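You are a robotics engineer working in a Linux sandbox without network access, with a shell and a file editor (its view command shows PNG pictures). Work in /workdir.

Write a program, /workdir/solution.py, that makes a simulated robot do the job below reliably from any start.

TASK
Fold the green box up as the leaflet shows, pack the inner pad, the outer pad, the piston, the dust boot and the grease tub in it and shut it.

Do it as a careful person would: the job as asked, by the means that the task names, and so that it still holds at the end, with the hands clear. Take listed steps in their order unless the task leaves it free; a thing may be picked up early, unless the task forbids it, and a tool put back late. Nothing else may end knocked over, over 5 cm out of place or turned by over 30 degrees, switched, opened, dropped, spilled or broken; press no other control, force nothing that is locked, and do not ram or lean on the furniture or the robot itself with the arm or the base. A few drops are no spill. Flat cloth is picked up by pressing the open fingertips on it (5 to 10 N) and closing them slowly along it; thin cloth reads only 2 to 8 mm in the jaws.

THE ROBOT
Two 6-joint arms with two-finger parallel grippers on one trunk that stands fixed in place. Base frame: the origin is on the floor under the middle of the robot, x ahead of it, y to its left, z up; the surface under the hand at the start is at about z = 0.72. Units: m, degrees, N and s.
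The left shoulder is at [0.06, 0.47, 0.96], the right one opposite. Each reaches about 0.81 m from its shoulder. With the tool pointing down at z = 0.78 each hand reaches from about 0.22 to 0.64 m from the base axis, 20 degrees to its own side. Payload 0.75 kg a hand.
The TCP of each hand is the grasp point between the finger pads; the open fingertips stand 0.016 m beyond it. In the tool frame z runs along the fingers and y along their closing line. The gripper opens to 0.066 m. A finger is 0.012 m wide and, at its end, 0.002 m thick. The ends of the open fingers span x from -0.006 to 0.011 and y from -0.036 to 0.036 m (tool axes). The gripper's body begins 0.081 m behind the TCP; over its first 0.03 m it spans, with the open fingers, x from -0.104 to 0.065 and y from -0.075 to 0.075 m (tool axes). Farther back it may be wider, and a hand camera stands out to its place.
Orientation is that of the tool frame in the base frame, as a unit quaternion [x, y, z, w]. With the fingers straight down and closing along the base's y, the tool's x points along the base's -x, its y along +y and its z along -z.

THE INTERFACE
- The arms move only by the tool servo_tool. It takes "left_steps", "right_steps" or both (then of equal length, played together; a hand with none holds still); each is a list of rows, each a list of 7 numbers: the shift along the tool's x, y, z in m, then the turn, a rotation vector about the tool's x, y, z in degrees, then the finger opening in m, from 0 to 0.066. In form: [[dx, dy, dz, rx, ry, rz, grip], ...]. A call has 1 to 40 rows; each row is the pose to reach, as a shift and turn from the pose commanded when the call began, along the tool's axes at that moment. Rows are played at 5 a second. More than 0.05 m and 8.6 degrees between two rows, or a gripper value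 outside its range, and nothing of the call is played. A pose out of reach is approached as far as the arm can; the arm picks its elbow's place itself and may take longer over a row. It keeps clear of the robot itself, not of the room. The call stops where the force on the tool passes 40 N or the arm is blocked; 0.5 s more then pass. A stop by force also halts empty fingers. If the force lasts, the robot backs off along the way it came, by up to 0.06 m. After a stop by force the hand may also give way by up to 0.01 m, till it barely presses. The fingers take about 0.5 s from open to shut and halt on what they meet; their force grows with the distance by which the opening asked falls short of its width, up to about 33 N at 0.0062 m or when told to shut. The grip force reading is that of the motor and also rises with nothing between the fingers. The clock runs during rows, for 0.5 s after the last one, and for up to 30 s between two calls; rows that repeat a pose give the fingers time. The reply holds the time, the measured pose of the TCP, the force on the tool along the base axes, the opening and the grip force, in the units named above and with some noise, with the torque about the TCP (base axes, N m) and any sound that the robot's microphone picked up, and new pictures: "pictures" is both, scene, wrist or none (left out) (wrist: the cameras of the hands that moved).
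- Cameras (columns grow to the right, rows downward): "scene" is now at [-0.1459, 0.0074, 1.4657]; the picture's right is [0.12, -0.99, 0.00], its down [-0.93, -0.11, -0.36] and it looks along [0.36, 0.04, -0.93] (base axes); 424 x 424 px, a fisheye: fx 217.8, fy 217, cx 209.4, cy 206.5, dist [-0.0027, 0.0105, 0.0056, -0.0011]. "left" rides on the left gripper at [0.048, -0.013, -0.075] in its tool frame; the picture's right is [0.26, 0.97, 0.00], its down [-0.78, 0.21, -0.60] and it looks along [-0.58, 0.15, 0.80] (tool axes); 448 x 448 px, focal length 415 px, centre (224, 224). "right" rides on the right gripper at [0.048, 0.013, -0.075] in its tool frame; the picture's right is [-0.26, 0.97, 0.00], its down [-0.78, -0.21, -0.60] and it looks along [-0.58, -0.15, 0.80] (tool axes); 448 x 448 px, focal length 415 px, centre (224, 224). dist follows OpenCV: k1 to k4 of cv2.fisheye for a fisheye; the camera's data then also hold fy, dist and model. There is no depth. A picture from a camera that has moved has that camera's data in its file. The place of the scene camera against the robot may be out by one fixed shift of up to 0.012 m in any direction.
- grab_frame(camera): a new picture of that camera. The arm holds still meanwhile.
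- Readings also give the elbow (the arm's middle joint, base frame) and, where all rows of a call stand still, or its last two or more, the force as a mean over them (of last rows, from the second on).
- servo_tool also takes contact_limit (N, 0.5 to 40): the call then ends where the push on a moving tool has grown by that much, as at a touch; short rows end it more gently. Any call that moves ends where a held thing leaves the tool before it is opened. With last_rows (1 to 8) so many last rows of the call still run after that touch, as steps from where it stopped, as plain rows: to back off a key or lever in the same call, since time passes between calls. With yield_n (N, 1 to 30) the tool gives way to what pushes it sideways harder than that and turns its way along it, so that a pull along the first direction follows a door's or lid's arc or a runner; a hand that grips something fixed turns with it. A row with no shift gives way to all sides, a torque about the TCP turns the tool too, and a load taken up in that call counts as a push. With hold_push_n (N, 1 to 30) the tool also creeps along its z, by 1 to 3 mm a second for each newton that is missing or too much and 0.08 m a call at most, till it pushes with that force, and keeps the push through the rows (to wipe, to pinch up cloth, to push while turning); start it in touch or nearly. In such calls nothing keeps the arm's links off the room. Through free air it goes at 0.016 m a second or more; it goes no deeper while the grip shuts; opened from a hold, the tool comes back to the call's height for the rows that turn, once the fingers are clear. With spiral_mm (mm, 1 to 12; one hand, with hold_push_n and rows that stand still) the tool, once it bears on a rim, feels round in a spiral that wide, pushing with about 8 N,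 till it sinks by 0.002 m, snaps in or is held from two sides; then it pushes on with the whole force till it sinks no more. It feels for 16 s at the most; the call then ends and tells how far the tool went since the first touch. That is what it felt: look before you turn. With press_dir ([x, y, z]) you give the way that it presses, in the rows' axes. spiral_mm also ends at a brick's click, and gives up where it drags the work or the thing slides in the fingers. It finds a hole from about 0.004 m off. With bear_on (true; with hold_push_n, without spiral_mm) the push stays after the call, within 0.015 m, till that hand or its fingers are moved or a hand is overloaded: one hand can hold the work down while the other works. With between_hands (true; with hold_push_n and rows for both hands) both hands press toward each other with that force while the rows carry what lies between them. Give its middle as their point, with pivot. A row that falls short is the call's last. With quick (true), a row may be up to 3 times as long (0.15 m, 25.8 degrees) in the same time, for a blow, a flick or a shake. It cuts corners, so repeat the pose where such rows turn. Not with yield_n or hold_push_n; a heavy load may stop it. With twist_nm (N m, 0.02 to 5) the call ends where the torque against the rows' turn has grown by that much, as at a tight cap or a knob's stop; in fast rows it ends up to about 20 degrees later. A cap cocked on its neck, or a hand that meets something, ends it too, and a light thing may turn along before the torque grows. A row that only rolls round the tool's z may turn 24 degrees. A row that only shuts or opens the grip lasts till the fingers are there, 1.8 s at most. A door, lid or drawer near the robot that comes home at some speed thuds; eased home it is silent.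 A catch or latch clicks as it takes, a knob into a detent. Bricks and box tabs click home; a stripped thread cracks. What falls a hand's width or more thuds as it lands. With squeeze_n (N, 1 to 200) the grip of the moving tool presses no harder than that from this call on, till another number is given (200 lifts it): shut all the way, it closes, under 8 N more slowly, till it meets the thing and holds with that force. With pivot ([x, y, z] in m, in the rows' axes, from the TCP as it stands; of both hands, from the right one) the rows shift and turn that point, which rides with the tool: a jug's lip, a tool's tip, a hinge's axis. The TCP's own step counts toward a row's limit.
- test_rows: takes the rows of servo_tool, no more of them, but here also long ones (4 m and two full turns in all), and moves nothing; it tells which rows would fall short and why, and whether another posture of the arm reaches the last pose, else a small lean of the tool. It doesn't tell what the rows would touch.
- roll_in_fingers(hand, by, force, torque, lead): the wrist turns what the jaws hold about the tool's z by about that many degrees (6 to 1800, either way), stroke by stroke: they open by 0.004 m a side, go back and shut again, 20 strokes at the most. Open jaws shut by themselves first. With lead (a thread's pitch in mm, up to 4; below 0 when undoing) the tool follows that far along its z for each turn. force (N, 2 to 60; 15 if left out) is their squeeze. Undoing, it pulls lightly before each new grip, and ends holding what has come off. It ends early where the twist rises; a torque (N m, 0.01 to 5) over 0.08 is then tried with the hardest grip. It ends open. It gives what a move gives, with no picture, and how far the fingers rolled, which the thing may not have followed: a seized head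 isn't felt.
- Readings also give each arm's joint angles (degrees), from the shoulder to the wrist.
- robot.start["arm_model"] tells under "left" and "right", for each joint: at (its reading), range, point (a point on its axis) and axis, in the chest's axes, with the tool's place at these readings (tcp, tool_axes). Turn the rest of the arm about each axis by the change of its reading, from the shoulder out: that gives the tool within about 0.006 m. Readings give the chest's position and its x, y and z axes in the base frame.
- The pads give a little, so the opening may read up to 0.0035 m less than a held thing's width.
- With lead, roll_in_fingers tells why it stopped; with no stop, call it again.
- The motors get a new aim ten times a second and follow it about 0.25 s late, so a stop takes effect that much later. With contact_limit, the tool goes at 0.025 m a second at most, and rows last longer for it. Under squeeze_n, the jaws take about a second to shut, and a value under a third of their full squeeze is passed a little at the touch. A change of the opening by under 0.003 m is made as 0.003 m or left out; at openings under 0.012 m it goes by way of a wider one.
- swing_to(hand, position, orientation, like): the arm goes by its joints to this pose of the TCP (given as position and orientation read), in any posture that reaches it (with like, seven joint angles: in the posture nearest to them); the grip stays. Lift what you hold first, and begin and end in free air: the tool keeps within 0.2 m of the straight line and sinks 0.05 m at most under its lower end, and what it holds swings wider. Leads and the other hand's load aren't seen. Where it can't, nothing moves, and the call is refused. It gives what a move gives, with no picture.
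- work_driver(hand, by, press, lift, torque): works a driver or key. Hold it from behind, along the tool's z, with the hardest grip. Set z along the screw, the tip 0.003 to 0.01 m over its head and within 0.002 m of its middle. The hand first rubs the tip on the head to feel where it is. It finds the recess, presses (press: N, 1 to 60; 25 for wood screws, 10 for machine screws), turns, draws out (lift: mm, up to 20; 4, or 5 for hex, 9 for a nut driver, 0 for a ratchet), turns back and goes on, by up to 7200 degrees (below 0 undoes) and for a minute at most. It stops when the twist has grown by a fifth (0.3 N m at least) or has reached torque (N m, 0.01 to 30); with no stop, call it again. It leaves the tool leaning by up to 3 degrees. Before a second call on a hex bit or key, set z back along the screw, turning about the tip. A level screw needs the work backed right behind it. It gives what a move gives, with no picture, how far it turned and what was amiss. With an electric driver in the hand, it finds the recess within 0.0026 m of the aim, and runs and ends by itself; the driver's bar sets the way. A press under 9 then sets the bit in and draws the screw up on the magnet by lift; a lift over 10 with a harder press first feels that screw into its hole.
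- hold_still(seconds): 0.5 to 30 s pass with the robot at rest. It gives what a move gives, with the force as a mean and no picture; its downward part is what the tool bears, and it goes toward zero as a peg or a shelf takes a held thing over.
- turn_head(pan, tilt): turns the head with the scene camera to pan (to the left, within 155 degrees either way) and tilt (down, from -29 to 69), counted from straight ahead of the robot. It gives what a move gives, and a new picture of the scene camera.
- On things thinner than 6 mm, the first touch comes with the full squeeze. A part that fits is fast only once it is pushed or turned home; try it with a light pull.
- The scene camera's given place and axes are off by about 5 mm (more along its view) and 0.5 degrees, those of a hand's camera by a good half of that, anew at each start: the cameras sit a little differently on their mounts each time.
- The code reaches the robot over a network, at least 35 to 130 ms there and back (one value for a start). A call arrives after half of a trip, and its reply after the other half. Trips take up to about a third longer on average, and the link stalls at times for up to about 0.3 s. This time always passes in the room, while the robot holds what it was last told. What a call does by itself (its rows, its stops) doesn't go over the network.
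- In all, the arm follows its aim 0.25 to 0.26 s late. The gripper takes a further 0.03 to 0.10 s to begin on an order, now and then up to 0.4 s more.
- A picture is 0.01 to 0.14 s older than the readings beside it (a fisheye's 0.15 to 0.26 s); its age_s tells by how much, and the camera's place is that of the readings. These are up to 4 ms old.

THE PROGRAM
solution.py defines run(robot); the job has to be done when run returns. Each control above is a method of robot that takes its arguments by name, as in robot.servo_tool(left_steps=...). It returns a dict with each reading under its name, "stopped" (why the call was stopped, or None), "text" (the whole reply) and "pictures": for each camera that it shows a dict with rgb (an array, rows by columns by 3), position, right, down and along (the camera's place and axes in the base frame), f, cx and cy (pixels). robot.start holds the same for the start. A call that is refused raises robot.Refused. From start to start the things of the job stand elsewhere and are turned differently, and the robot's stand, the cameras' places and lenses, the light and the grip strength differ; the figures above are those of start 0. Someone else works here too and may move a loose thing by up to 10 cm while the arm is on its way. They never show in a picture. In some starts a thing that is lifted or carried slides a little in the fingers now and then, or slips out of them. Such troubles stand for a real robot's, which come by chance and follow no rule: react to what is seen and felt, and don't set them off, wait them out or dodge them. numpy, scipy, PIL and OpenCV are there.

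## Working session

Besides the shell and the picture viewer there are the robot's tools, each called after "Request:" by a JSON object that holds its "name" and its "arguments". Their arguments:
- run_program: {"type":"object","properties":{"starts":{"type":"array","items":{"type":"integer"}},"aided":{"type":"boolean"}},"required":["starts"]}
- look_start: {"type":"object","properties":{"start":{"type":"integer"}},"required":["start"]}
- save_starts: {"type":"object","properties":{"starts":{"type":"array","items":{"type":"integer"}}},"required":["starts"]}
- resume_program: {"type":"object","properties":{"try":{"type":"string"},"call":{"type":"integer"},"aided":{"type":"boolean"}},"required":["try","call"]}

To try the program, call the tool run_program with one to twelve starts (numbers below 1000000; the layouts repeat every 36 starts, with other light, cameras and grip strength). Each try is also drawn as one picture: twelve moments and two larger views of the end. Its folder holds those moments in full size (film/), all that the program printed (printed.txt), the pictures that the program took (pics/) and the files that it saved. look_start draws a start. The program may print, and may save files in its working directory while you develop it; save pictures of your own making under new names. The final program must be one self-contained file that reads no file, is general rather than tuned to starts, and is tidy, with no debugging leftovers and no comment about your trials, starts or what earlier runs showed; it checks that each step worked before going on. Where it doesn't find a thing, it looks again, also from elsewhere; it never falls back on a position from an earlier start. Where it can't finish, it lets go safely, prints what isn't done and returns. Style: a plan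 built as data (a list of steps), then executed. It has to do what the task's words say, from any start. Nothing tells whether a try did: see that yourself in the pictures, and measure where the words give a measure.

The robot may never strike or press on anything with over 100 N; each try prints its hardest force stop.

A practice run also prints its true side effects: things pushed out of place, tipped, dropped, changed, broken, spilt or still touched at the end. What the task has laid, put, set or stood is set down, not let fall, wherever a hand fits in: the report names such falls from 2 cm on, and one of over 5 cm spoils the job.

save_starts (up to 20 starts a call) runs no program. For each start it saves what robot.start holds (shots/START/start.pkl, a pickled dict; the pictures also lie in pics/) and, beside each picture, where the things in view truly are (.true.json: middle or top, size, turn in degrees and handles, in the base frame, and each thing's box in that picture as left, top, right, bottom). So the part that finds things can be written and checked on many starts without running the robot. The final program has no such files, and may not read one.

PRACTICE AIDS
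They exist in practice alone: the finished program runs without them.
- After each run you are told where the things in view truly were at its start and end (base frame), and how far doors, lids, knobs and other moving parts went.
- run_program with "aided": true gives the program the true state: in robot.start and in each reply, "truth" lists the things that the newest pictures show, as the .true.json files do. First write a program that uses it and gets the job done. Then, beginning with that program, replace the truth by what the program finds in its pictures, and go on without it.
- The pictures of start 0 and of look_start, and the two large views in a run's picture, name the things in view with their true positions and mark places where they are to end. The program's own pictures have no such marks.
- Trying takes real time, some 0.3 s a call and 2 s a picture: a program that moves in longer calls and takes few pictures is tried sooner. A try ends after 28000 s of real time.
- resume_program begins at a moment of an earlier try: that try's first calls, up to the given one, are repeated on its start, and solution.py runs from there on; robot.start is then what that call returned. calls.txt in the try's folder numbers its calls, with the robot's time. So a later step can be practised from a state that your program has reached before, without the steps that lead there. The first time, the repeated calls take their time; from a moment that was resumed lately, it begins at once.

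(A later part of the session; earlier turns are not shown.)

View /workdir/v/a.png

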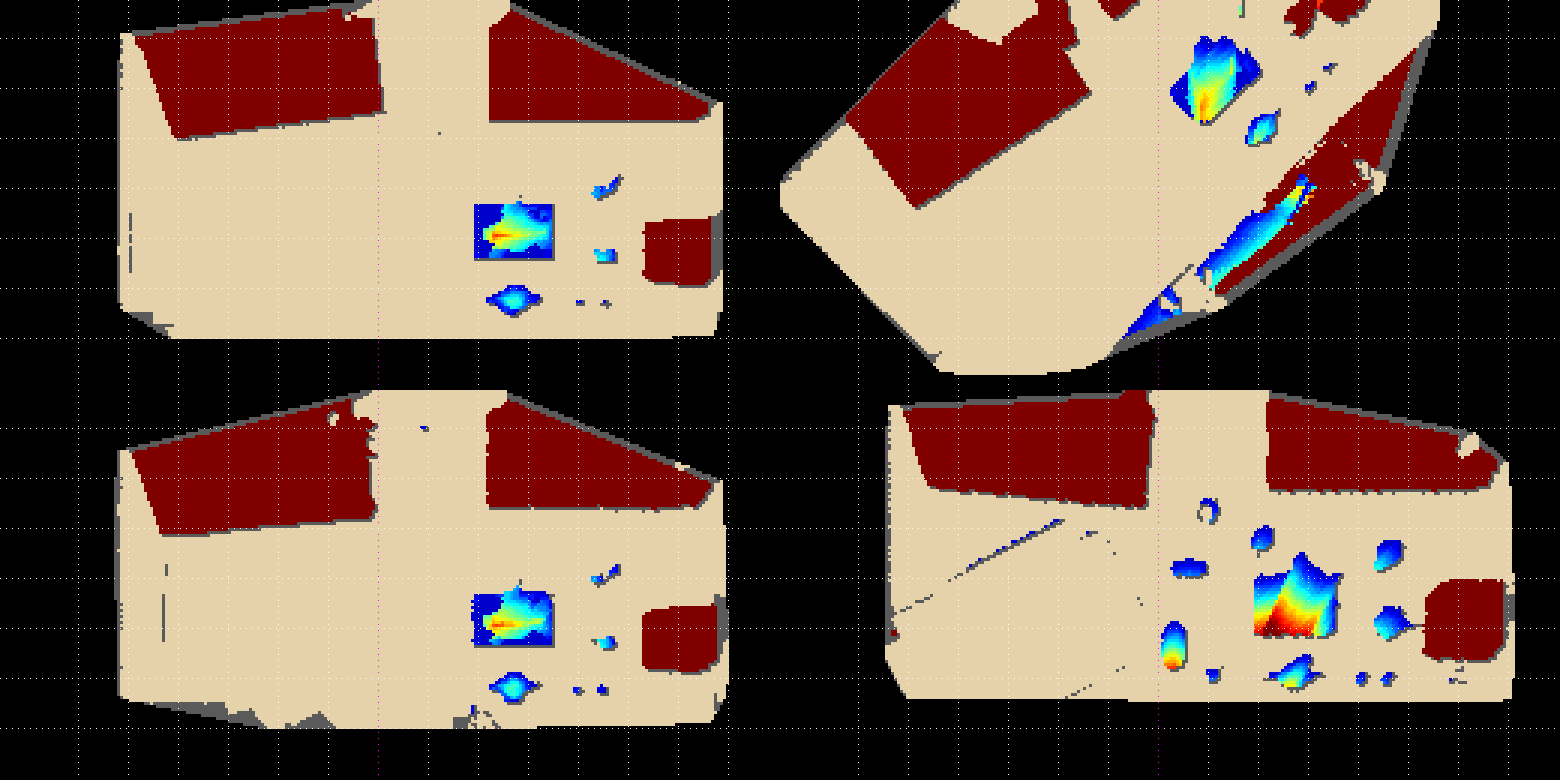

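```bash
cd /workdir; ls -la src exp; wc -l src/*; cat build.sh
```

```text
exp:
total 184
drwxr-xr-x  2 agent agent 4096 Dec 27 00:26 .
drwxr-xr-x 11 agent agent 4096 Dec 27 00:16 ..
-rw-r--r--  1 agent agent 1505 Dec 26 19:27 c1.py
-rw-r--r--  1 agent agent  855 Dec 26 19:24 c2.py
-rw-r--r--  1 agent agent 1986 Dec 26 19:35 c3.py
-rw-r--r--  1 agent agent 1171 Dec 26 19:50 c4.py
-rw-r--r--  1 agent agent 1350 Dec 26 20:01 c5.py
-rw-r--r--  1 agent agent  343 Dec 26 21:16 c6.py
-rw-r--r--  1 agent agent  212 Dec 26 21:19 c7.py
-rw-r--r--  1 agent agent  553 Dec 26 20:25 c8.py
-rw-r--r--  1 agent agent  622 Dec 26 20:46 c9.py
-rw-r--r--  1 agent agent 1659 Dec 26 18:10 calib.py
-rw-r--r--  1 agent agent  375 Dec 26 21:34 d1.py
-rw-r--r--  1 agent agent  509 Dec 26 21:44 d2.py
-rw-r--r--  1 agent agent 1200 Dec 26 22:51 d3.py
-rw-r--r--  1 agent agent 3715 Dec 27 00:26 devkit.py
-rw-r--r--  1 agent agent  538 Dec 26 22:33 e1.py
-rw-r--r--  1 agent agent  774 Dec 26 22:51 e2.py
-rw-r--r--  1 agent agent 1266 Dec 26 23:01 e3.py
-rw-r--r--  1 agent agent  298 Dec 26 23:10 e4.py
-rw-r--r--  1 agent agent 1595 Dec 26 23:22 e5.py
-rw-r--r--  1 agent agent  212 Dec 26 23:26 e6.py
-rw-r--r--  1 agent agent  214 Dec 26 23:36 e7.py
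-rw-r--r--  1 agent agent 1212 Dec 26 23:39 e8.py
-rw-r--r--  1 agent agent 3913 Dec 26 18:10 e_move0.old
-rw-r--r--  1 agent agent  604 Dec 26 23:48 f1.py
-rw-r--r--  1 agent agent 1650 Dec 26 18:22 fric.py
-rw-r--r--  1 agent agent  394 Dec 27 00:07 g1.py
-rw-r--r--  1 agent agent 5205 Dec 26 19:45 m_crease_onehand.old
-rw-r--r--  1 agent agent 5756 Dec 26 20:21 m_crease_pinch.old
-rw-r--r--  1 agent agent 2120 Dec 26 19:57 n_ears_grip.old
-rw-r--r--  1 agent agent 3138 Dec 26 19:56 n_ears_sweep.old
-rw-r--r--  1 agent agent  216 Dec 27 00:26 s2.py
-rw-r--r--  1 agent agent 1503 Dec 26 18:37 side1.py
-rw-r--r--  1 agent agent  957 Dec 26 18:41 side2.py
-rw-r--r--  1 agent agent 1316 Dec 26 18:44 side3.py
-rw-r--r--  1 agent agent 1335 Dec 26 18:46 side4.py
-rw-r--r--  1 agent agent 1615 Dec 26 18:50 side5.py
-rw-r--r--  1 agent agent 1543 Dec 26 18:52 side6.py
-rw-r--r--  1 agent agent 2515 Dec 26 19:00 side7.py
-rw-r--r--  1 agent agent 1579 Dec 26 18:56 side8.py
-rw-r--r--  1 agent agent 1371 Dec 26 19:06 side9.py
-rw-r--r--  1 agent agent 1774 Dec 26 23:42 steps.py
-rw-r--r--  1 agent agent 2027 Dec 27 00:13 survey.py

src:
total 128
drwxr-xr-x  2 agent agent  4096 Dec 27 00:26 .
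drwxr-xr-x 11 agent agent  4096 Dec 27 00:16 ..
-rw-r--r--  1 agent agent  1383 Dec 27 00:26 a_head.py
-rw-r--r--  1 agent agent  2483 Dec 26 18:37 b_kin.py
-rw-r--r--  1 agent agent  2502 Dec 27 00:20 c_model.py
-rw-r--r--  1 agent agent  7417 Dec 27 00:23 d_see.py
-rw-r--r--  1 agent agent  8081 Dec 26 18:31 e_fit.py
-rw-r--r--  1 agent agent  6794 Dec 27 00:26 e_parts.py
-rw-r--r--  1 agent agent  4616 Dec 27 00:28 f_map.py
-rw-r--r--  1 agent agent 14561 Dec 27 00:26 f_rig.py
-rw-r--r--  1 agent agent  8205 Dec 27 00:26 g_room.py
-rw-r--r--  1 agent agent  4978 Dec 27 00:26 h_survey.py
-rw-r--r--  1 agent agent  5836 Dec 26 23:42 k_shift.py
-rw-r--r--  1 agent agent  7438 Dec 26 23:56 m_crease.py
-rw-r--r--  1 agent agent  4574 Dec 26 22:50 n_ears.py
-rw-r--r--  1 agent agent  6300 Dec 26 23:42 o_front.py
-rw-r--r--  1 agent agent  6245 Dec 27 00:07 p_lid.py
   63 src/a_head.py
   51 src/b_kin.py
   47 src/c_model.py
  147 src/d_see.py
  145 src/e_fit.py
  104 src/e_parts.py
   81 src/f_map.py
  291 src/f_rig.py
  159 src/g_room.py
   96 src/h_survey.py
  101 src/k_shift.py
  139 src/m_crease.py
   83 src/n_ears.py
  109 src/o_front.py
   99 src/p_lid.py
 1715 total
#!/bin/bash
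# build.sh exp/X.py [RUN START CALL|last]
cd /workdir; cat src/[a-y]_*.py exp/devkit.py > solution.py
if [ -n "$2" ]; then python3 - $2 $3 $4 >> solution.py <<'P'
import sys,glob,zlib,base64,pickle
f=glob.glob(f'/workdir/runs/{int(sys.argv[1]):03d}_start{sys.argv[2]}')[0]; A=pickle.load(open(f+'/log.pkl','rb'))
e=[e for e in A if 'reply' in e and (sys.argv[3]=='last' or e['n']<=int(sys.argv[3]))][-1]
n=[int(l.split()[0]) for l in open(f+'/calls.txt') if l.split()[0].isdigit() and abs(float(l.split()[1])-e['reply']['time'])<.06 and 'grab' not in l][-1]
b=pickle.dumps(dict(n=n,arms=e['arms'],scene_error=e['scene_error'],state=pickle.loads(e['state']),bench=A[-1]['bench']))
print('RESUME =',repr(base64.b64encode(zlib.compress(b)).decode())); print('try',f.split('/')[-1],'call',n,file=sys.stderr)
P
else echo 'RESUME = None' >> solution.py; fi
cat $1 >> solution.py; python3 -m py_compile solution.py
```

```bash
cd /workdir; cat src/a_head.py src/c_model.py src/d_see.py src/e_fit.py
```

```text
import re

import numpy as np
import cv2
from scipy import ndimage
from scipy.spatial.distance import cdist
from scipy.spatial.transform import Rotation

HANDS = ('left', 'right')
OTHER = {'left': 'right', 'right': 'left'}
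EX, EY, EZ = np.eye(3)


# ---------------------------------------------------------------- rigid motions

def vec(*v):
    return np.array(v, float)


def unit(v):
    return np.asarray(v, float) / np.linalg.norm(v)


def turn(axis, degrees):
    """The rotation matrix about a unit axis."""
    return cv2.Rodrigues(np.asarray(axis, float) * np.radians(degrees))[0]


def rotvec(R):
    """The rotation vector of a matrix, in radians."""
    return Rotation.from_matrix(R).as_rotvec()


def frame(R=np.eye(3), p=(0, 0, 0)):
    T = np.eye(4)
    T[:3, :3], T[:3, 3] = R, p
    return T


def inv(T):
    return frame(T[:3, :3].T, -T[:3, :3].T @ T[:3, 3])


def apply(T, points):
    return np.asarray(points, float) @ T[:3, :3].T + T[:3, 3]


def hinge(axis, point, degrees):
    """The motion that turns about a line."""
    R = turn(axis, degrees)
    return frame(R, point - R @ point)


def blend(A, B, s):
    """The pose a share s of the way from A to B."""
    w = rotvec(A[:3, :3].T @ B[:3, :3])
    return frame(A[:3, :3] @ cv2.Rodrigues(w * s)[0], A[:3, 3] + s * (B[:3, 3] - A[:3, 3]))


def wrap(degrees):
    return (degrees + 180) % 360 - 180


# ---------------------------------------------------------------- the box's geometry
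# Box axes: origin under the middle of the floor, X along the front wall, Y toward the lid, Z up.

TABLE, CARD = .72, .003


def _both(half):
    return half + [(-x, y) for x, y in half[::-1]]


def _panels():
    """name: (parent, hinge point, hinge axis, outline), all in the flat blank, from millimetres."""
    table = {
        'floor': (None, (0, 0), EX, _both([(101.5, -76.5), (101.5, 76.5)])),
        'front': ('floor', (0, -76.5), -EX, _both([(101.5, -124.7), (101.5, -76.5)])),
        'top': ('front', (0, -124.7), -EX, _both([(98.5, -131.5), (98.5, -124.7)])),
        'inner': ('top', (0, -131.5), -EX, _both([(38.5, -176.3), (40, -179.3), (71.5, -179.3), (73.5, -176.3), (94.7, -176.3), (98.7, -131.5)])),
        'back': ('floor', (0, 76.5), EX, _both([(101.5, 76.5), (101.5, 124.7)])),
        'lid': ('back', (0, 124.7), EX, _both([(97.5, 124.7), (97.5, 267.8)])),
        'flap': ('lid', (0, 267.8), EX, _both([(91.8, 267.8), (81, 307.2)])),
    }
    for s, tag in ((-1, 'L'), (1, 'R')):
        def put(name, parent, point, axis, outline):
            table[name + tag] = (parent, (s * point[0], point[1]), axis, [(s * x, y) for x, y in outline][::s])
        put('side', 'floor', (101.5, 0), -s * EY, [(101.5, -73.3), (149.2, -73.3), (149.2, 73.3), (101.5, 73.3)])
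        put('fear', 'side' + tag, (126, -73.3), -EX, [(104.3, -132.4), (137, -132.4), (147.2, -113), (147.2, -73.3), (104.3, -73.3)])
        put('bear', 'side' + tag, (126, 73.3), EX, [(104.3, 73.3), (147.2, 73.3), (147.2, 108), (137, 128.3), (104.3, 128.3)])
        put('wing', 'lid', (97.2, 196), -s * EY, [(97.2, 130.5), (103, 131.8), (110, 135.1), (117, 142), (125, 152.9), (137, 173.3), (137, 246), (97.2, 260.1)])
    return {name: (parent, vec(*point, 1.5) / 1000, axis, np.array(outline, float) / 1000)
            for name, (parent, point, axis, outline) in table.items()}


PANELS = _panels()
FOLDS = [name for name in PANELS if name != 'floor']
SLOTS = [np.array([(s * x, y) for x, y in ((37.6, -71.8), (74, -71.8), (74, -67.4), (37.6, -67.4))][::s]) / 1000 for s in (-1, 1)]


def panel_frames(angles):
    """Where each panel's flat coordinates go in box axes, at these fold angles (degrees)."""
    F = {'floor': np.eye(4)}
    for name in FOLDS:
        parent, point, axis, _ = PANELS[name]
        a = angles.get(name, 0.)
        F[name] = F[parent] @ hinge(axis, point, a) if a else F[parent]
    return F


# ---------------------------------------------------------------- pictures

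class View:
    """One picture with its camera."""

    def __init__(self, picture, pose=None, own_fingers=None):
        self.rgb = np.asarray(picture['rgb'], np.float32)
        self.pose = frame(np.array([picture[k] for k in ('right', 'down', 'along')]).T, picture['position']) if pose is None else pose
        self.focal = vec(picture['f'], picture.get('fy', picture['f']))
        self.centre = vec(picture['cx'], picture['cy']) - .5
        self.dist = np.asarray(picture['dist'], float) if picture.get('model') == 'fisheye' else None
        r, g, b = cv2.split(cv2.GaussianBlur(self.rgb, (0, 0), .7))
        self.light = (r + g + b) / 3
        self.green = np.clip(np.minimum(g - (r + b) / 2, g - r + .3 * self.light), 0, None)
        self.share = self.green / (self.light + 8)
        self.hidden = np.zeros(self.light.shape, np.float32) if own_fingers is None else own_fingers

    def pixels(self, P):
        """Where points, given in camera axes, lie in the picture."""
        if self.dist is None:
            return P[..., :2] / np.maximum(P[..., 2:], 1e-3) * self.focal + self.centre
        r = np.maximum(np.linalg.norm(P[..., :2], axis=-1, keepdims=True), 1e-9)
        t = np.arctan2(r, P[..., 2:])
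        return P[..., :2] / r * t * np.polyval([*self.dist[::-1], 1], t * t) * self.focal + self.centre

    def rays(self, uv):
        """The directions, in camera axes, of these pixels."""
        m = (uv - self.centre) / self.focal
        if self.dist is None:
            d = np.concatenate([m, np.ones_like(m[..., :1])], -1)
            return d / np.linalg.norm(d, axis=-1, keepdims=True)
        r = np.maximum(np.linalg.norm(m, axis=-1, keepdims=True), 1e-9)
        t = r
        for _ in range(4):
            t = r / np.polyval([*self.dist[::-1], 1], t * t)
        return np.concatenate([m / r * np.sin(t), np.cos(t)], -1)

    def project(self, P):
        return self.pixels(apply(inv(self.pose), P))

    def onto(self, uv, height):
        """Where the pixels' rays meet a level plane."""
        d = self.rays(np.asarray(uv, float)) @ self.pose[:3, :3].T
        return self.pose[:3, 3] + d * (height - self.pose[2, 3]) / np.minimum(d[..., 2:], -1e-3)

    def inside(self, uv, margin=3):
        return ((uv > margin) & (uv < np.array(self.light.shape[::-1]) - 1 - margin)).all(-1)


def sample(image, uv):
    """An image's values at pixels given in an array of any shape."""
    uv = np.asarray(uv, np.float32)
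    flat = uv.reshape(-1, 2)
    grid = np.pad(flat, ((0, 256 - len(flat) % 256), (0, 0))).reshape(-1, 256, 2)
    values = cv2.remap(image, grid, None, cv2.INTER_LINEAR, borderMode=cv2.BORDER_REPLICATE)
    return values.reshape((-1,) + image.shape[2:])[:len(flat)].reshape(uv.shape[:-1] + image.shape[2:])


def _rim(outline, hole=False, step=.004):
    """Points along an outline, with the outward direction at each."""
    points, normals = [], []
    for a, b in zip(outline, np.roll(outline, -1, 0)):
        n = int(round(np.linalg.norm(b - a) / step))
        d = unit(b - a) * (-1 if hole else 1)
        points += [a + (b - a) * (k + .5) / n for k in range(n)]
        normals += [(d[1], -d[0])] * n
    return np.array(points), np.array(normals)


def _stencil(name):
    """A panel as a mask of two cells a millimetre, and the corner where it begins."""
    outline = PANELS[name][3]
    corner = outline.min(0) - .002
    mask = np.zeros(np.ceil((outline.max(0) + .002 - corner) * 2000).astype(int)[::-1], np.uint8)
    for shape, value in [(outline, 1)] + [(slot, 0) for slot in SLOTS if name == 'floor']:
        cv2.fillPoly(mask, [np.round((shape - corner) * 32000).astype(np.int32)], value, shift=4)
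    return mask, corner


NAMES = list(PANELS)
STENCILS = [_stencil(name) for name in NAMES]
_rims = [(k, *_rim(PANELS[name][3])) for k, name in enumerate(NAMES)] + [(0, *_rim(slot, True)) for slot in SLOTS]
RIM_PANEL = np.concatenate([np.full(len(p), k) for k, p, n in _rims])
RIM_POINT = np.vstack([p for k, p, n in _rims])
RIM_NORMAL = np.vstack([n for k, p, n in _rims])


def _carries(fold, name):
    return name is not None and (name == fold or _carries(fold, PANELS[name][0]))


CARRIES = {fold: np.array([_carries(fold, name) for name in NAMES]) for fold in FOLDS}


def cast(to_camera, rays):
    """For each ray the first panel that it meets (-1 for none) and how far off; to_camera holds each panel's frame."""
    hit, depth = np.full(len(rays), -1), np.full(len(rays), np.inf)
    for k, (mask, corner) in enumerate(STENCILS):
        T = inv(to_camera[k])
        o, d = T[:3, 3], rays @ T[:3, :3].T
        t = ((CARD if o[2] > CARD / 2 else 0.) - o[2]) / np.where(np.abs(d[:, 2]) < 1e-6, 1e-6, d[:, 2])
        cell = np.clip(np.round((o[:2] + d[:, :2] * t[:, None] - corner) * 2000), 0, np.array(mask.shape[::-1]) - 1).astype(int)
        near = (mask[cell[:, 1], cell[:, 0]] > 0) & (t > .01) & (t < depth)
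        hit[near], depth[near] = k, t[near]
    return hit, depth


def visible_rim(view, box_to_camera, frames):
    """The rim points that the camera should see: their panels, places in camera axes, pixels,
    outward directions in the picture, and the panel seen just outside of each (-1 for none)."""
    to_camera = np.array([box_to_camera @ frames[name] for name in NAMES])
    eye = np.array([inv(T)[2, 3] for T in to_camera]) - CARD / 2
    local = np.column_stack([RIM_POINT, np.where(eye > 0, CARD, 0.)[RIM_PANEL]])
    R = to_camera[RIM_PANEL, :3, :3]
    P = np.einsum('nij,nj->ni', R, local) + to_camera[RIM_PANEL, :3, 3]
    out = np.einsum('nij,nj->ni', R[:, :, :2], RIM_NORMAL)
    along = np.einsum('nij,nj->ni', R[:, :, :2], RIM_NORMAL[:, ::-1] * (-1, 1))
    uv = view.pixels(P)
    keep = (P[:, 2] > .03) & view.inside(uv) & (np.abs(eye)[RIM_PANEL] > .12 * np.linalg.norm(P, axis=1))
    panel, P, uv, out, along = RIM_PANEL[keep], P[keep], uv[keep], out[keep], along[keep]
    normal = (view.pixels(P + 1e-4 * along) - uv)[:, ::-1] * (1, -1)
    normal /= np.maximum(np.linalg.norm(normal, axis=1, keepdims=True), 1e-9)
    normal *= np.sign((normal * (view.pixels(P + 1e-4 * out) - uv)).sum(1))[:, None]
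    hit, _ = cast(to_camera, view.rays(np.vstack([uv - 2 * normal, uv + 2 * normal])))
    own, beyond = np.split(hit, 2)
    keep = own == panel
    return panel[keep], P[keep], uv[keep], normal[keep], beyond[keep]


def green_edges(view, uv, normal, reach):
    """How far along each normal the green ends, and whether such an edge was found."""
    steps = np.arange(-reach - 2, reach + 2.01, .5)
    line = uv[:, None] + normal[:, None] * steps[:, None]
    green, share, hidden = sample(view.green, line), sample(view.share, line), sample(view.hidden, line)
    inner, outer = green[:, :-8], green[:, 8:]
    at = steps[4:-4]
    fall = (green[:, 3:-5] - green[:, 5:-3]) / (inner + 4)
    good = (share[:, :-8] > .16) & (outer < .55 * inner) & (hidden[:, 8:] < .5) & (hidden[:, :-8] < .5) & view.inside(line[:, 4:-4])
    score = np.where(good, fall * np.exp(-.7 * (at / reach) ** 2), 0)
    k = np.clip(score.argmax(1), 1, len(at) - 2)
    rows = np.arange(len(uv))
    slope = green[:, 3:-5] - green[:, 5:-3]
    a, b, c = slope[rows, k - 1], slope[rows, k], slope[rows, k + 1]
    fine = np.clip(.5 * (a - c) / np.minimum(a - 2 * b + c, -1e-6), -1, 1)
    return at[k] + .5 * fine, score[rows, k] > .06


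# ---------------------------------------------------------------- the fingers in their own camera

CAMERA = {'left': frame(Rotation.from_rotvec([-31.17, -23.97, 72.38], degrees=True).as_matrix(), (.048, -.013, -.0745)),
          'right': frame(Rotation.from_rotvec([-25.65, -33.36, 100.75], degrees=True).as_matrix(), (.048, .013, -.0745))}
TIP = vec(.003, 0, .016)
WIDE = .066


def nudge(x):
    """The small motion with shift x[:3] and rotation vector x[3:]."""
    return frame(cv2.Rodrigues(np.asarray(x[3:6], float))[0], x[:3])


def finger_corners(side, width):
    return np.array([(x, side * (width / 2 + y), z) for z, xs, ys in ((.016, (-.002, .0076), (0, .003)), (-.045, (-.025, .029), (.005, .029)))
                     for x in xs for y in ys])


def finger_mask(view, mount, width, margin=4):
    mask = np.zeros(view.light.shape, np.uint8)
    for side in (-1, 1):
        uv = view.pixels(apply(inv(mount), finger_corners(side, width)))
        cv2.fillConvexPoly(mask, cv2.convexHull(np.round(uv).astype(np.int32)), 1)
    return cv2.dilate(mask, np.ones((2 * margin + 1,) * 2)).astype(np.float32)


def find_mount(hand, views):
    """Where the camera sits on the hand, from the outline of the open fingers in its pictures."""
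    rows = []
    for s in (-1, 1):
        a, b, c = vec(-1.9, s * 33, 16), vec(7.6, s * 33, 16), vec(7.6, s * 36.4, 16)
        for start, way, spread in ((a, vec(-.364, s * .102, -1), np.linspace(1.5, 30, 20)), (a, b - a, np.linspace(.2, .8, 8)),
                                   (c, vec(.204, s * .425, -1), np.linspace(1.5, 14, 12))):
            rows += [(start + way * t, way, vec(2.5, s * 37, -5)) for t in spread]
    points, ways, middles = (np.array(column) / 1000 for column in zip(*rows))
    light = np.percentile([v.light for v in views], 75, axis=0).astype(np.float32)
    spread, x = vec(.0025, .0025, .0025, .003, .003, .003), np.zeros(6)

    def seen(P, x):
        return views[0].pixels(apply(inv(CAMERA[hand] @ nudge(x)), P))

    for reach in (35, 25, 12, 6, 3, 3):
        uv = seen(points, x)
        normal = (seen(points + .01 * ways, x) - uv)[:, ::-1] * (1, -1)
        normal *= (np.sign((normal * (uv - seen(middles, x))).sum(1)) / np.linalg.norm(normal, axis=1))[:, None]
        steps = np.arange(-reach - 2, reach + 2.1, .25)
        profile = sample(light, uv[:, None] + normal[:, None] * steps[:, None])
        dark, bright = profile[:, :-16], profile[:, 16:]
        score = (profile[:, 10:-6] - profile[:, 6:-10]) / (dark + 15) * (dark < 55) * (bright > 1.5 * dark + 8)
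        slope = (profile[:, 10:-6] - profile[:, 6:-10]) * (score > .5 * score.max(1, keepdims=True))
        offset, found = steps[8:-8][slope.argmax(1)], score.max(1) > .15
        J = np.array([((seen(points, x + 1e-5 * e) - uv) * normal).sum(1) / 1e-5 for e in np.eye(6)]).T
        x = x + robust_step(J[found], offset[found], max(.5, reach / 5), np.diag(spread ** -2), -x)[0]
    return CAMERA[hand] @ nudge(x)


def robust_step(J, error, scale, prior, pull):
    """A least squares step that discounts outliers; the prior pulls toward the step pull. Also gives the weighted normal matrix."""
    step = np.zeros(J.shape[1])
    for k in (3, 2, 1, 1, 1):
        weight = 1 / (1 + ((error - J @ step) / (k * scale)) ** 2) / (3 * scale ** 2)
        H = J.T @ (J * weight[:, None])
        step = np.linalg.solve(H + prior, J.T @ (weight * error) + prior @ pull)
    return step, H


# ---------------------------------------------------------------- fitting the box to pictures

class Fit:
    """The box's pose and fold angles, and a small correction of each camera, fitted to the edges in pictures."""

    def __init__(self, views, pose, angles=(), loose=(), box_spread=(.004, 2.), camera_spread=(.0012, .25), reaches=(12, 8, 5, 3, 3)):
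        self.views, self.pose, self.angles, self.loose = views, pose.copy(), dict(angles), dict(loose)
        self.cameras = [v.pose.copy() for v in views]
        shift, yaw = box_spread
        spread = [shift, shift, .0004, .002, .002, np.radians(yaw)] + [np.radians(s) for s in self.loose.values()]
        spread += ([camera_spread[0]] * 3 + [np.radians(camera_spread[1])] * 3) * len(views)
        prior, total = np.diag(np.array(spread) ** -2.), np.zeros(len(spread))
        first = 6 + len(self.loose)
        for reach in reaches:
            J, error = self.measure(reach, len(spread))
            step, self.information = robust_step(J, error, max(.5, reach / 4), prior, -total)
            total += step
            self.pose = self.pose @ nudge(step[:6])
            for name, change in zip(self.loose, step[6:first]):
                self.angles[name] = self.angles.get(name, 0.) + np.degrees(change)
            self.cameras = [C @ nudge(step[first + 6 * k:]) for k, C in enumerate(self.cameras)]
        self.close = np.abs(error - J @ step) < 1.2
        self.count, self.share = int(self.close.sum()), self.close.sum() / max(self.expected, 1)
        self.doubt = dict(zip(self.loose, np.degrees(np.sqrt(np.diag(np.linalg.inv(self.information + prior))[6:first]))))

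    def measure(self, reach, size):
        frames = panel_frames(self.angles)
        rows, errors, self.expected = [], [], 0
        for k, (view, camera) in enumerate(zip(self.views, self.cameras)):
            T = inv(camera) @ self.pose
            panel, P, uv, normal, beyond = visible_rim(view, T, frames)
            use = (beyond < 0) & (sample(view.hidden, uv) < .5)
            self.expected += use.sum()
            offset, found = green_edges(view, uv[use], normal[use], reach if view.dist is None else max(2, reach / 3))
            panel, P, uv, normal = (a[use][found] for a in (panel, P, uv, normal))
            G = np.stack([((view.pixels(P + 1e-5 * e) - uv) * normal).sum(1) / 1e-5 for e in np.eye(3)], 1)
            Pb, Gb = apply(inv(T), P), G @ T[:3, :3]
            J = np.zeros((len(P), size))
            J[:, :6] = np.hstack([Gb, np.cross(Pb, Gb)])
            for j, name in enumerate(self.loose):
                parent, point, axis, _ = PANELS[name]
                J[:, 6 + j] = np.cross(Pb - apply(frames[parent], point), Gb) @ (frames[parent][:3, :3] @ axis) * CARRIES[name][panel]
            column = 6 + len(self.loose) + 6 * k
            J[:, column:column + 6] = -np.hstack([G, np.cross(P, G)])
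            rows.append(J)
            errors.append(offset[found])
        return np.vstack(rows), np.concatenate(errors)


def find_blank(view, table, guess=None, reach=None):
    """The flat blank's pose as one picture has it, by a search over places and turns, and how well it matches."""
    cell = .004
    middle = vec(.4, .15) if guess is None else guess[:2, 3]
    half = int(((reach or .35) + .33) / cell)
    x, y = np.meshgrid(*[middle[k] + cell * np.arange(-half, half + 1) for k in (0, 1)])
    P = apply(inv(view.pose), np.stack([x, y, np.full(x.shape, table + CARD)], -1))
    uv = view.pixels(P)
    known = view.inside(uv) & (P[..., 2] > .02) & (sample(view.hidden, uv) < .5)
    red, blue = sample(view.rgb[..., 0], uv), sample(view.rgb[..., 2], uv)
    green = sample(view.share, uv) > .18
    evidence = (known * (green - 1. * (~green & (red > 1.25 * blue + 5)))).astype(np.float32)
    size = int(.33 / cell)
    yaw0 = 0. if guess is None else yaw_of(guess)
    best = (-np.inf, None)
    for yaw in yaw0 + (np.arange(-180, 180, 3.) if guess is None else np.arange(-9, 9.1, 1.5)):
        shape = np.zeros((2 * size + 1,) * 2, np.uint8)
        for _, _, _, outline in PANELS.values():
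            cv2.fillPoly(shape, [np.round((outline @ turn(EZ, yaw)[:2, :2].T / cell + size) * 16).astype(np.int32)], 1, shift=4)
        match = cv2.matchTemplate(evidence, shape.astype(np.float32), cv2.TM_CCORR) / shape.sum()
        row, column = np.unravel_index(match.argmax(), match.shape)
        if match[row, column] > best[0]:
            best = (match[row, column], frame(turn(EZ, yaw), (x[0, column + size], y[row + size, 0], table)))
    return best[1], best[0]


def yaw_of(T):
    return np.degrees(np.arctan2(T[1, 0], T[0, 0]))
```

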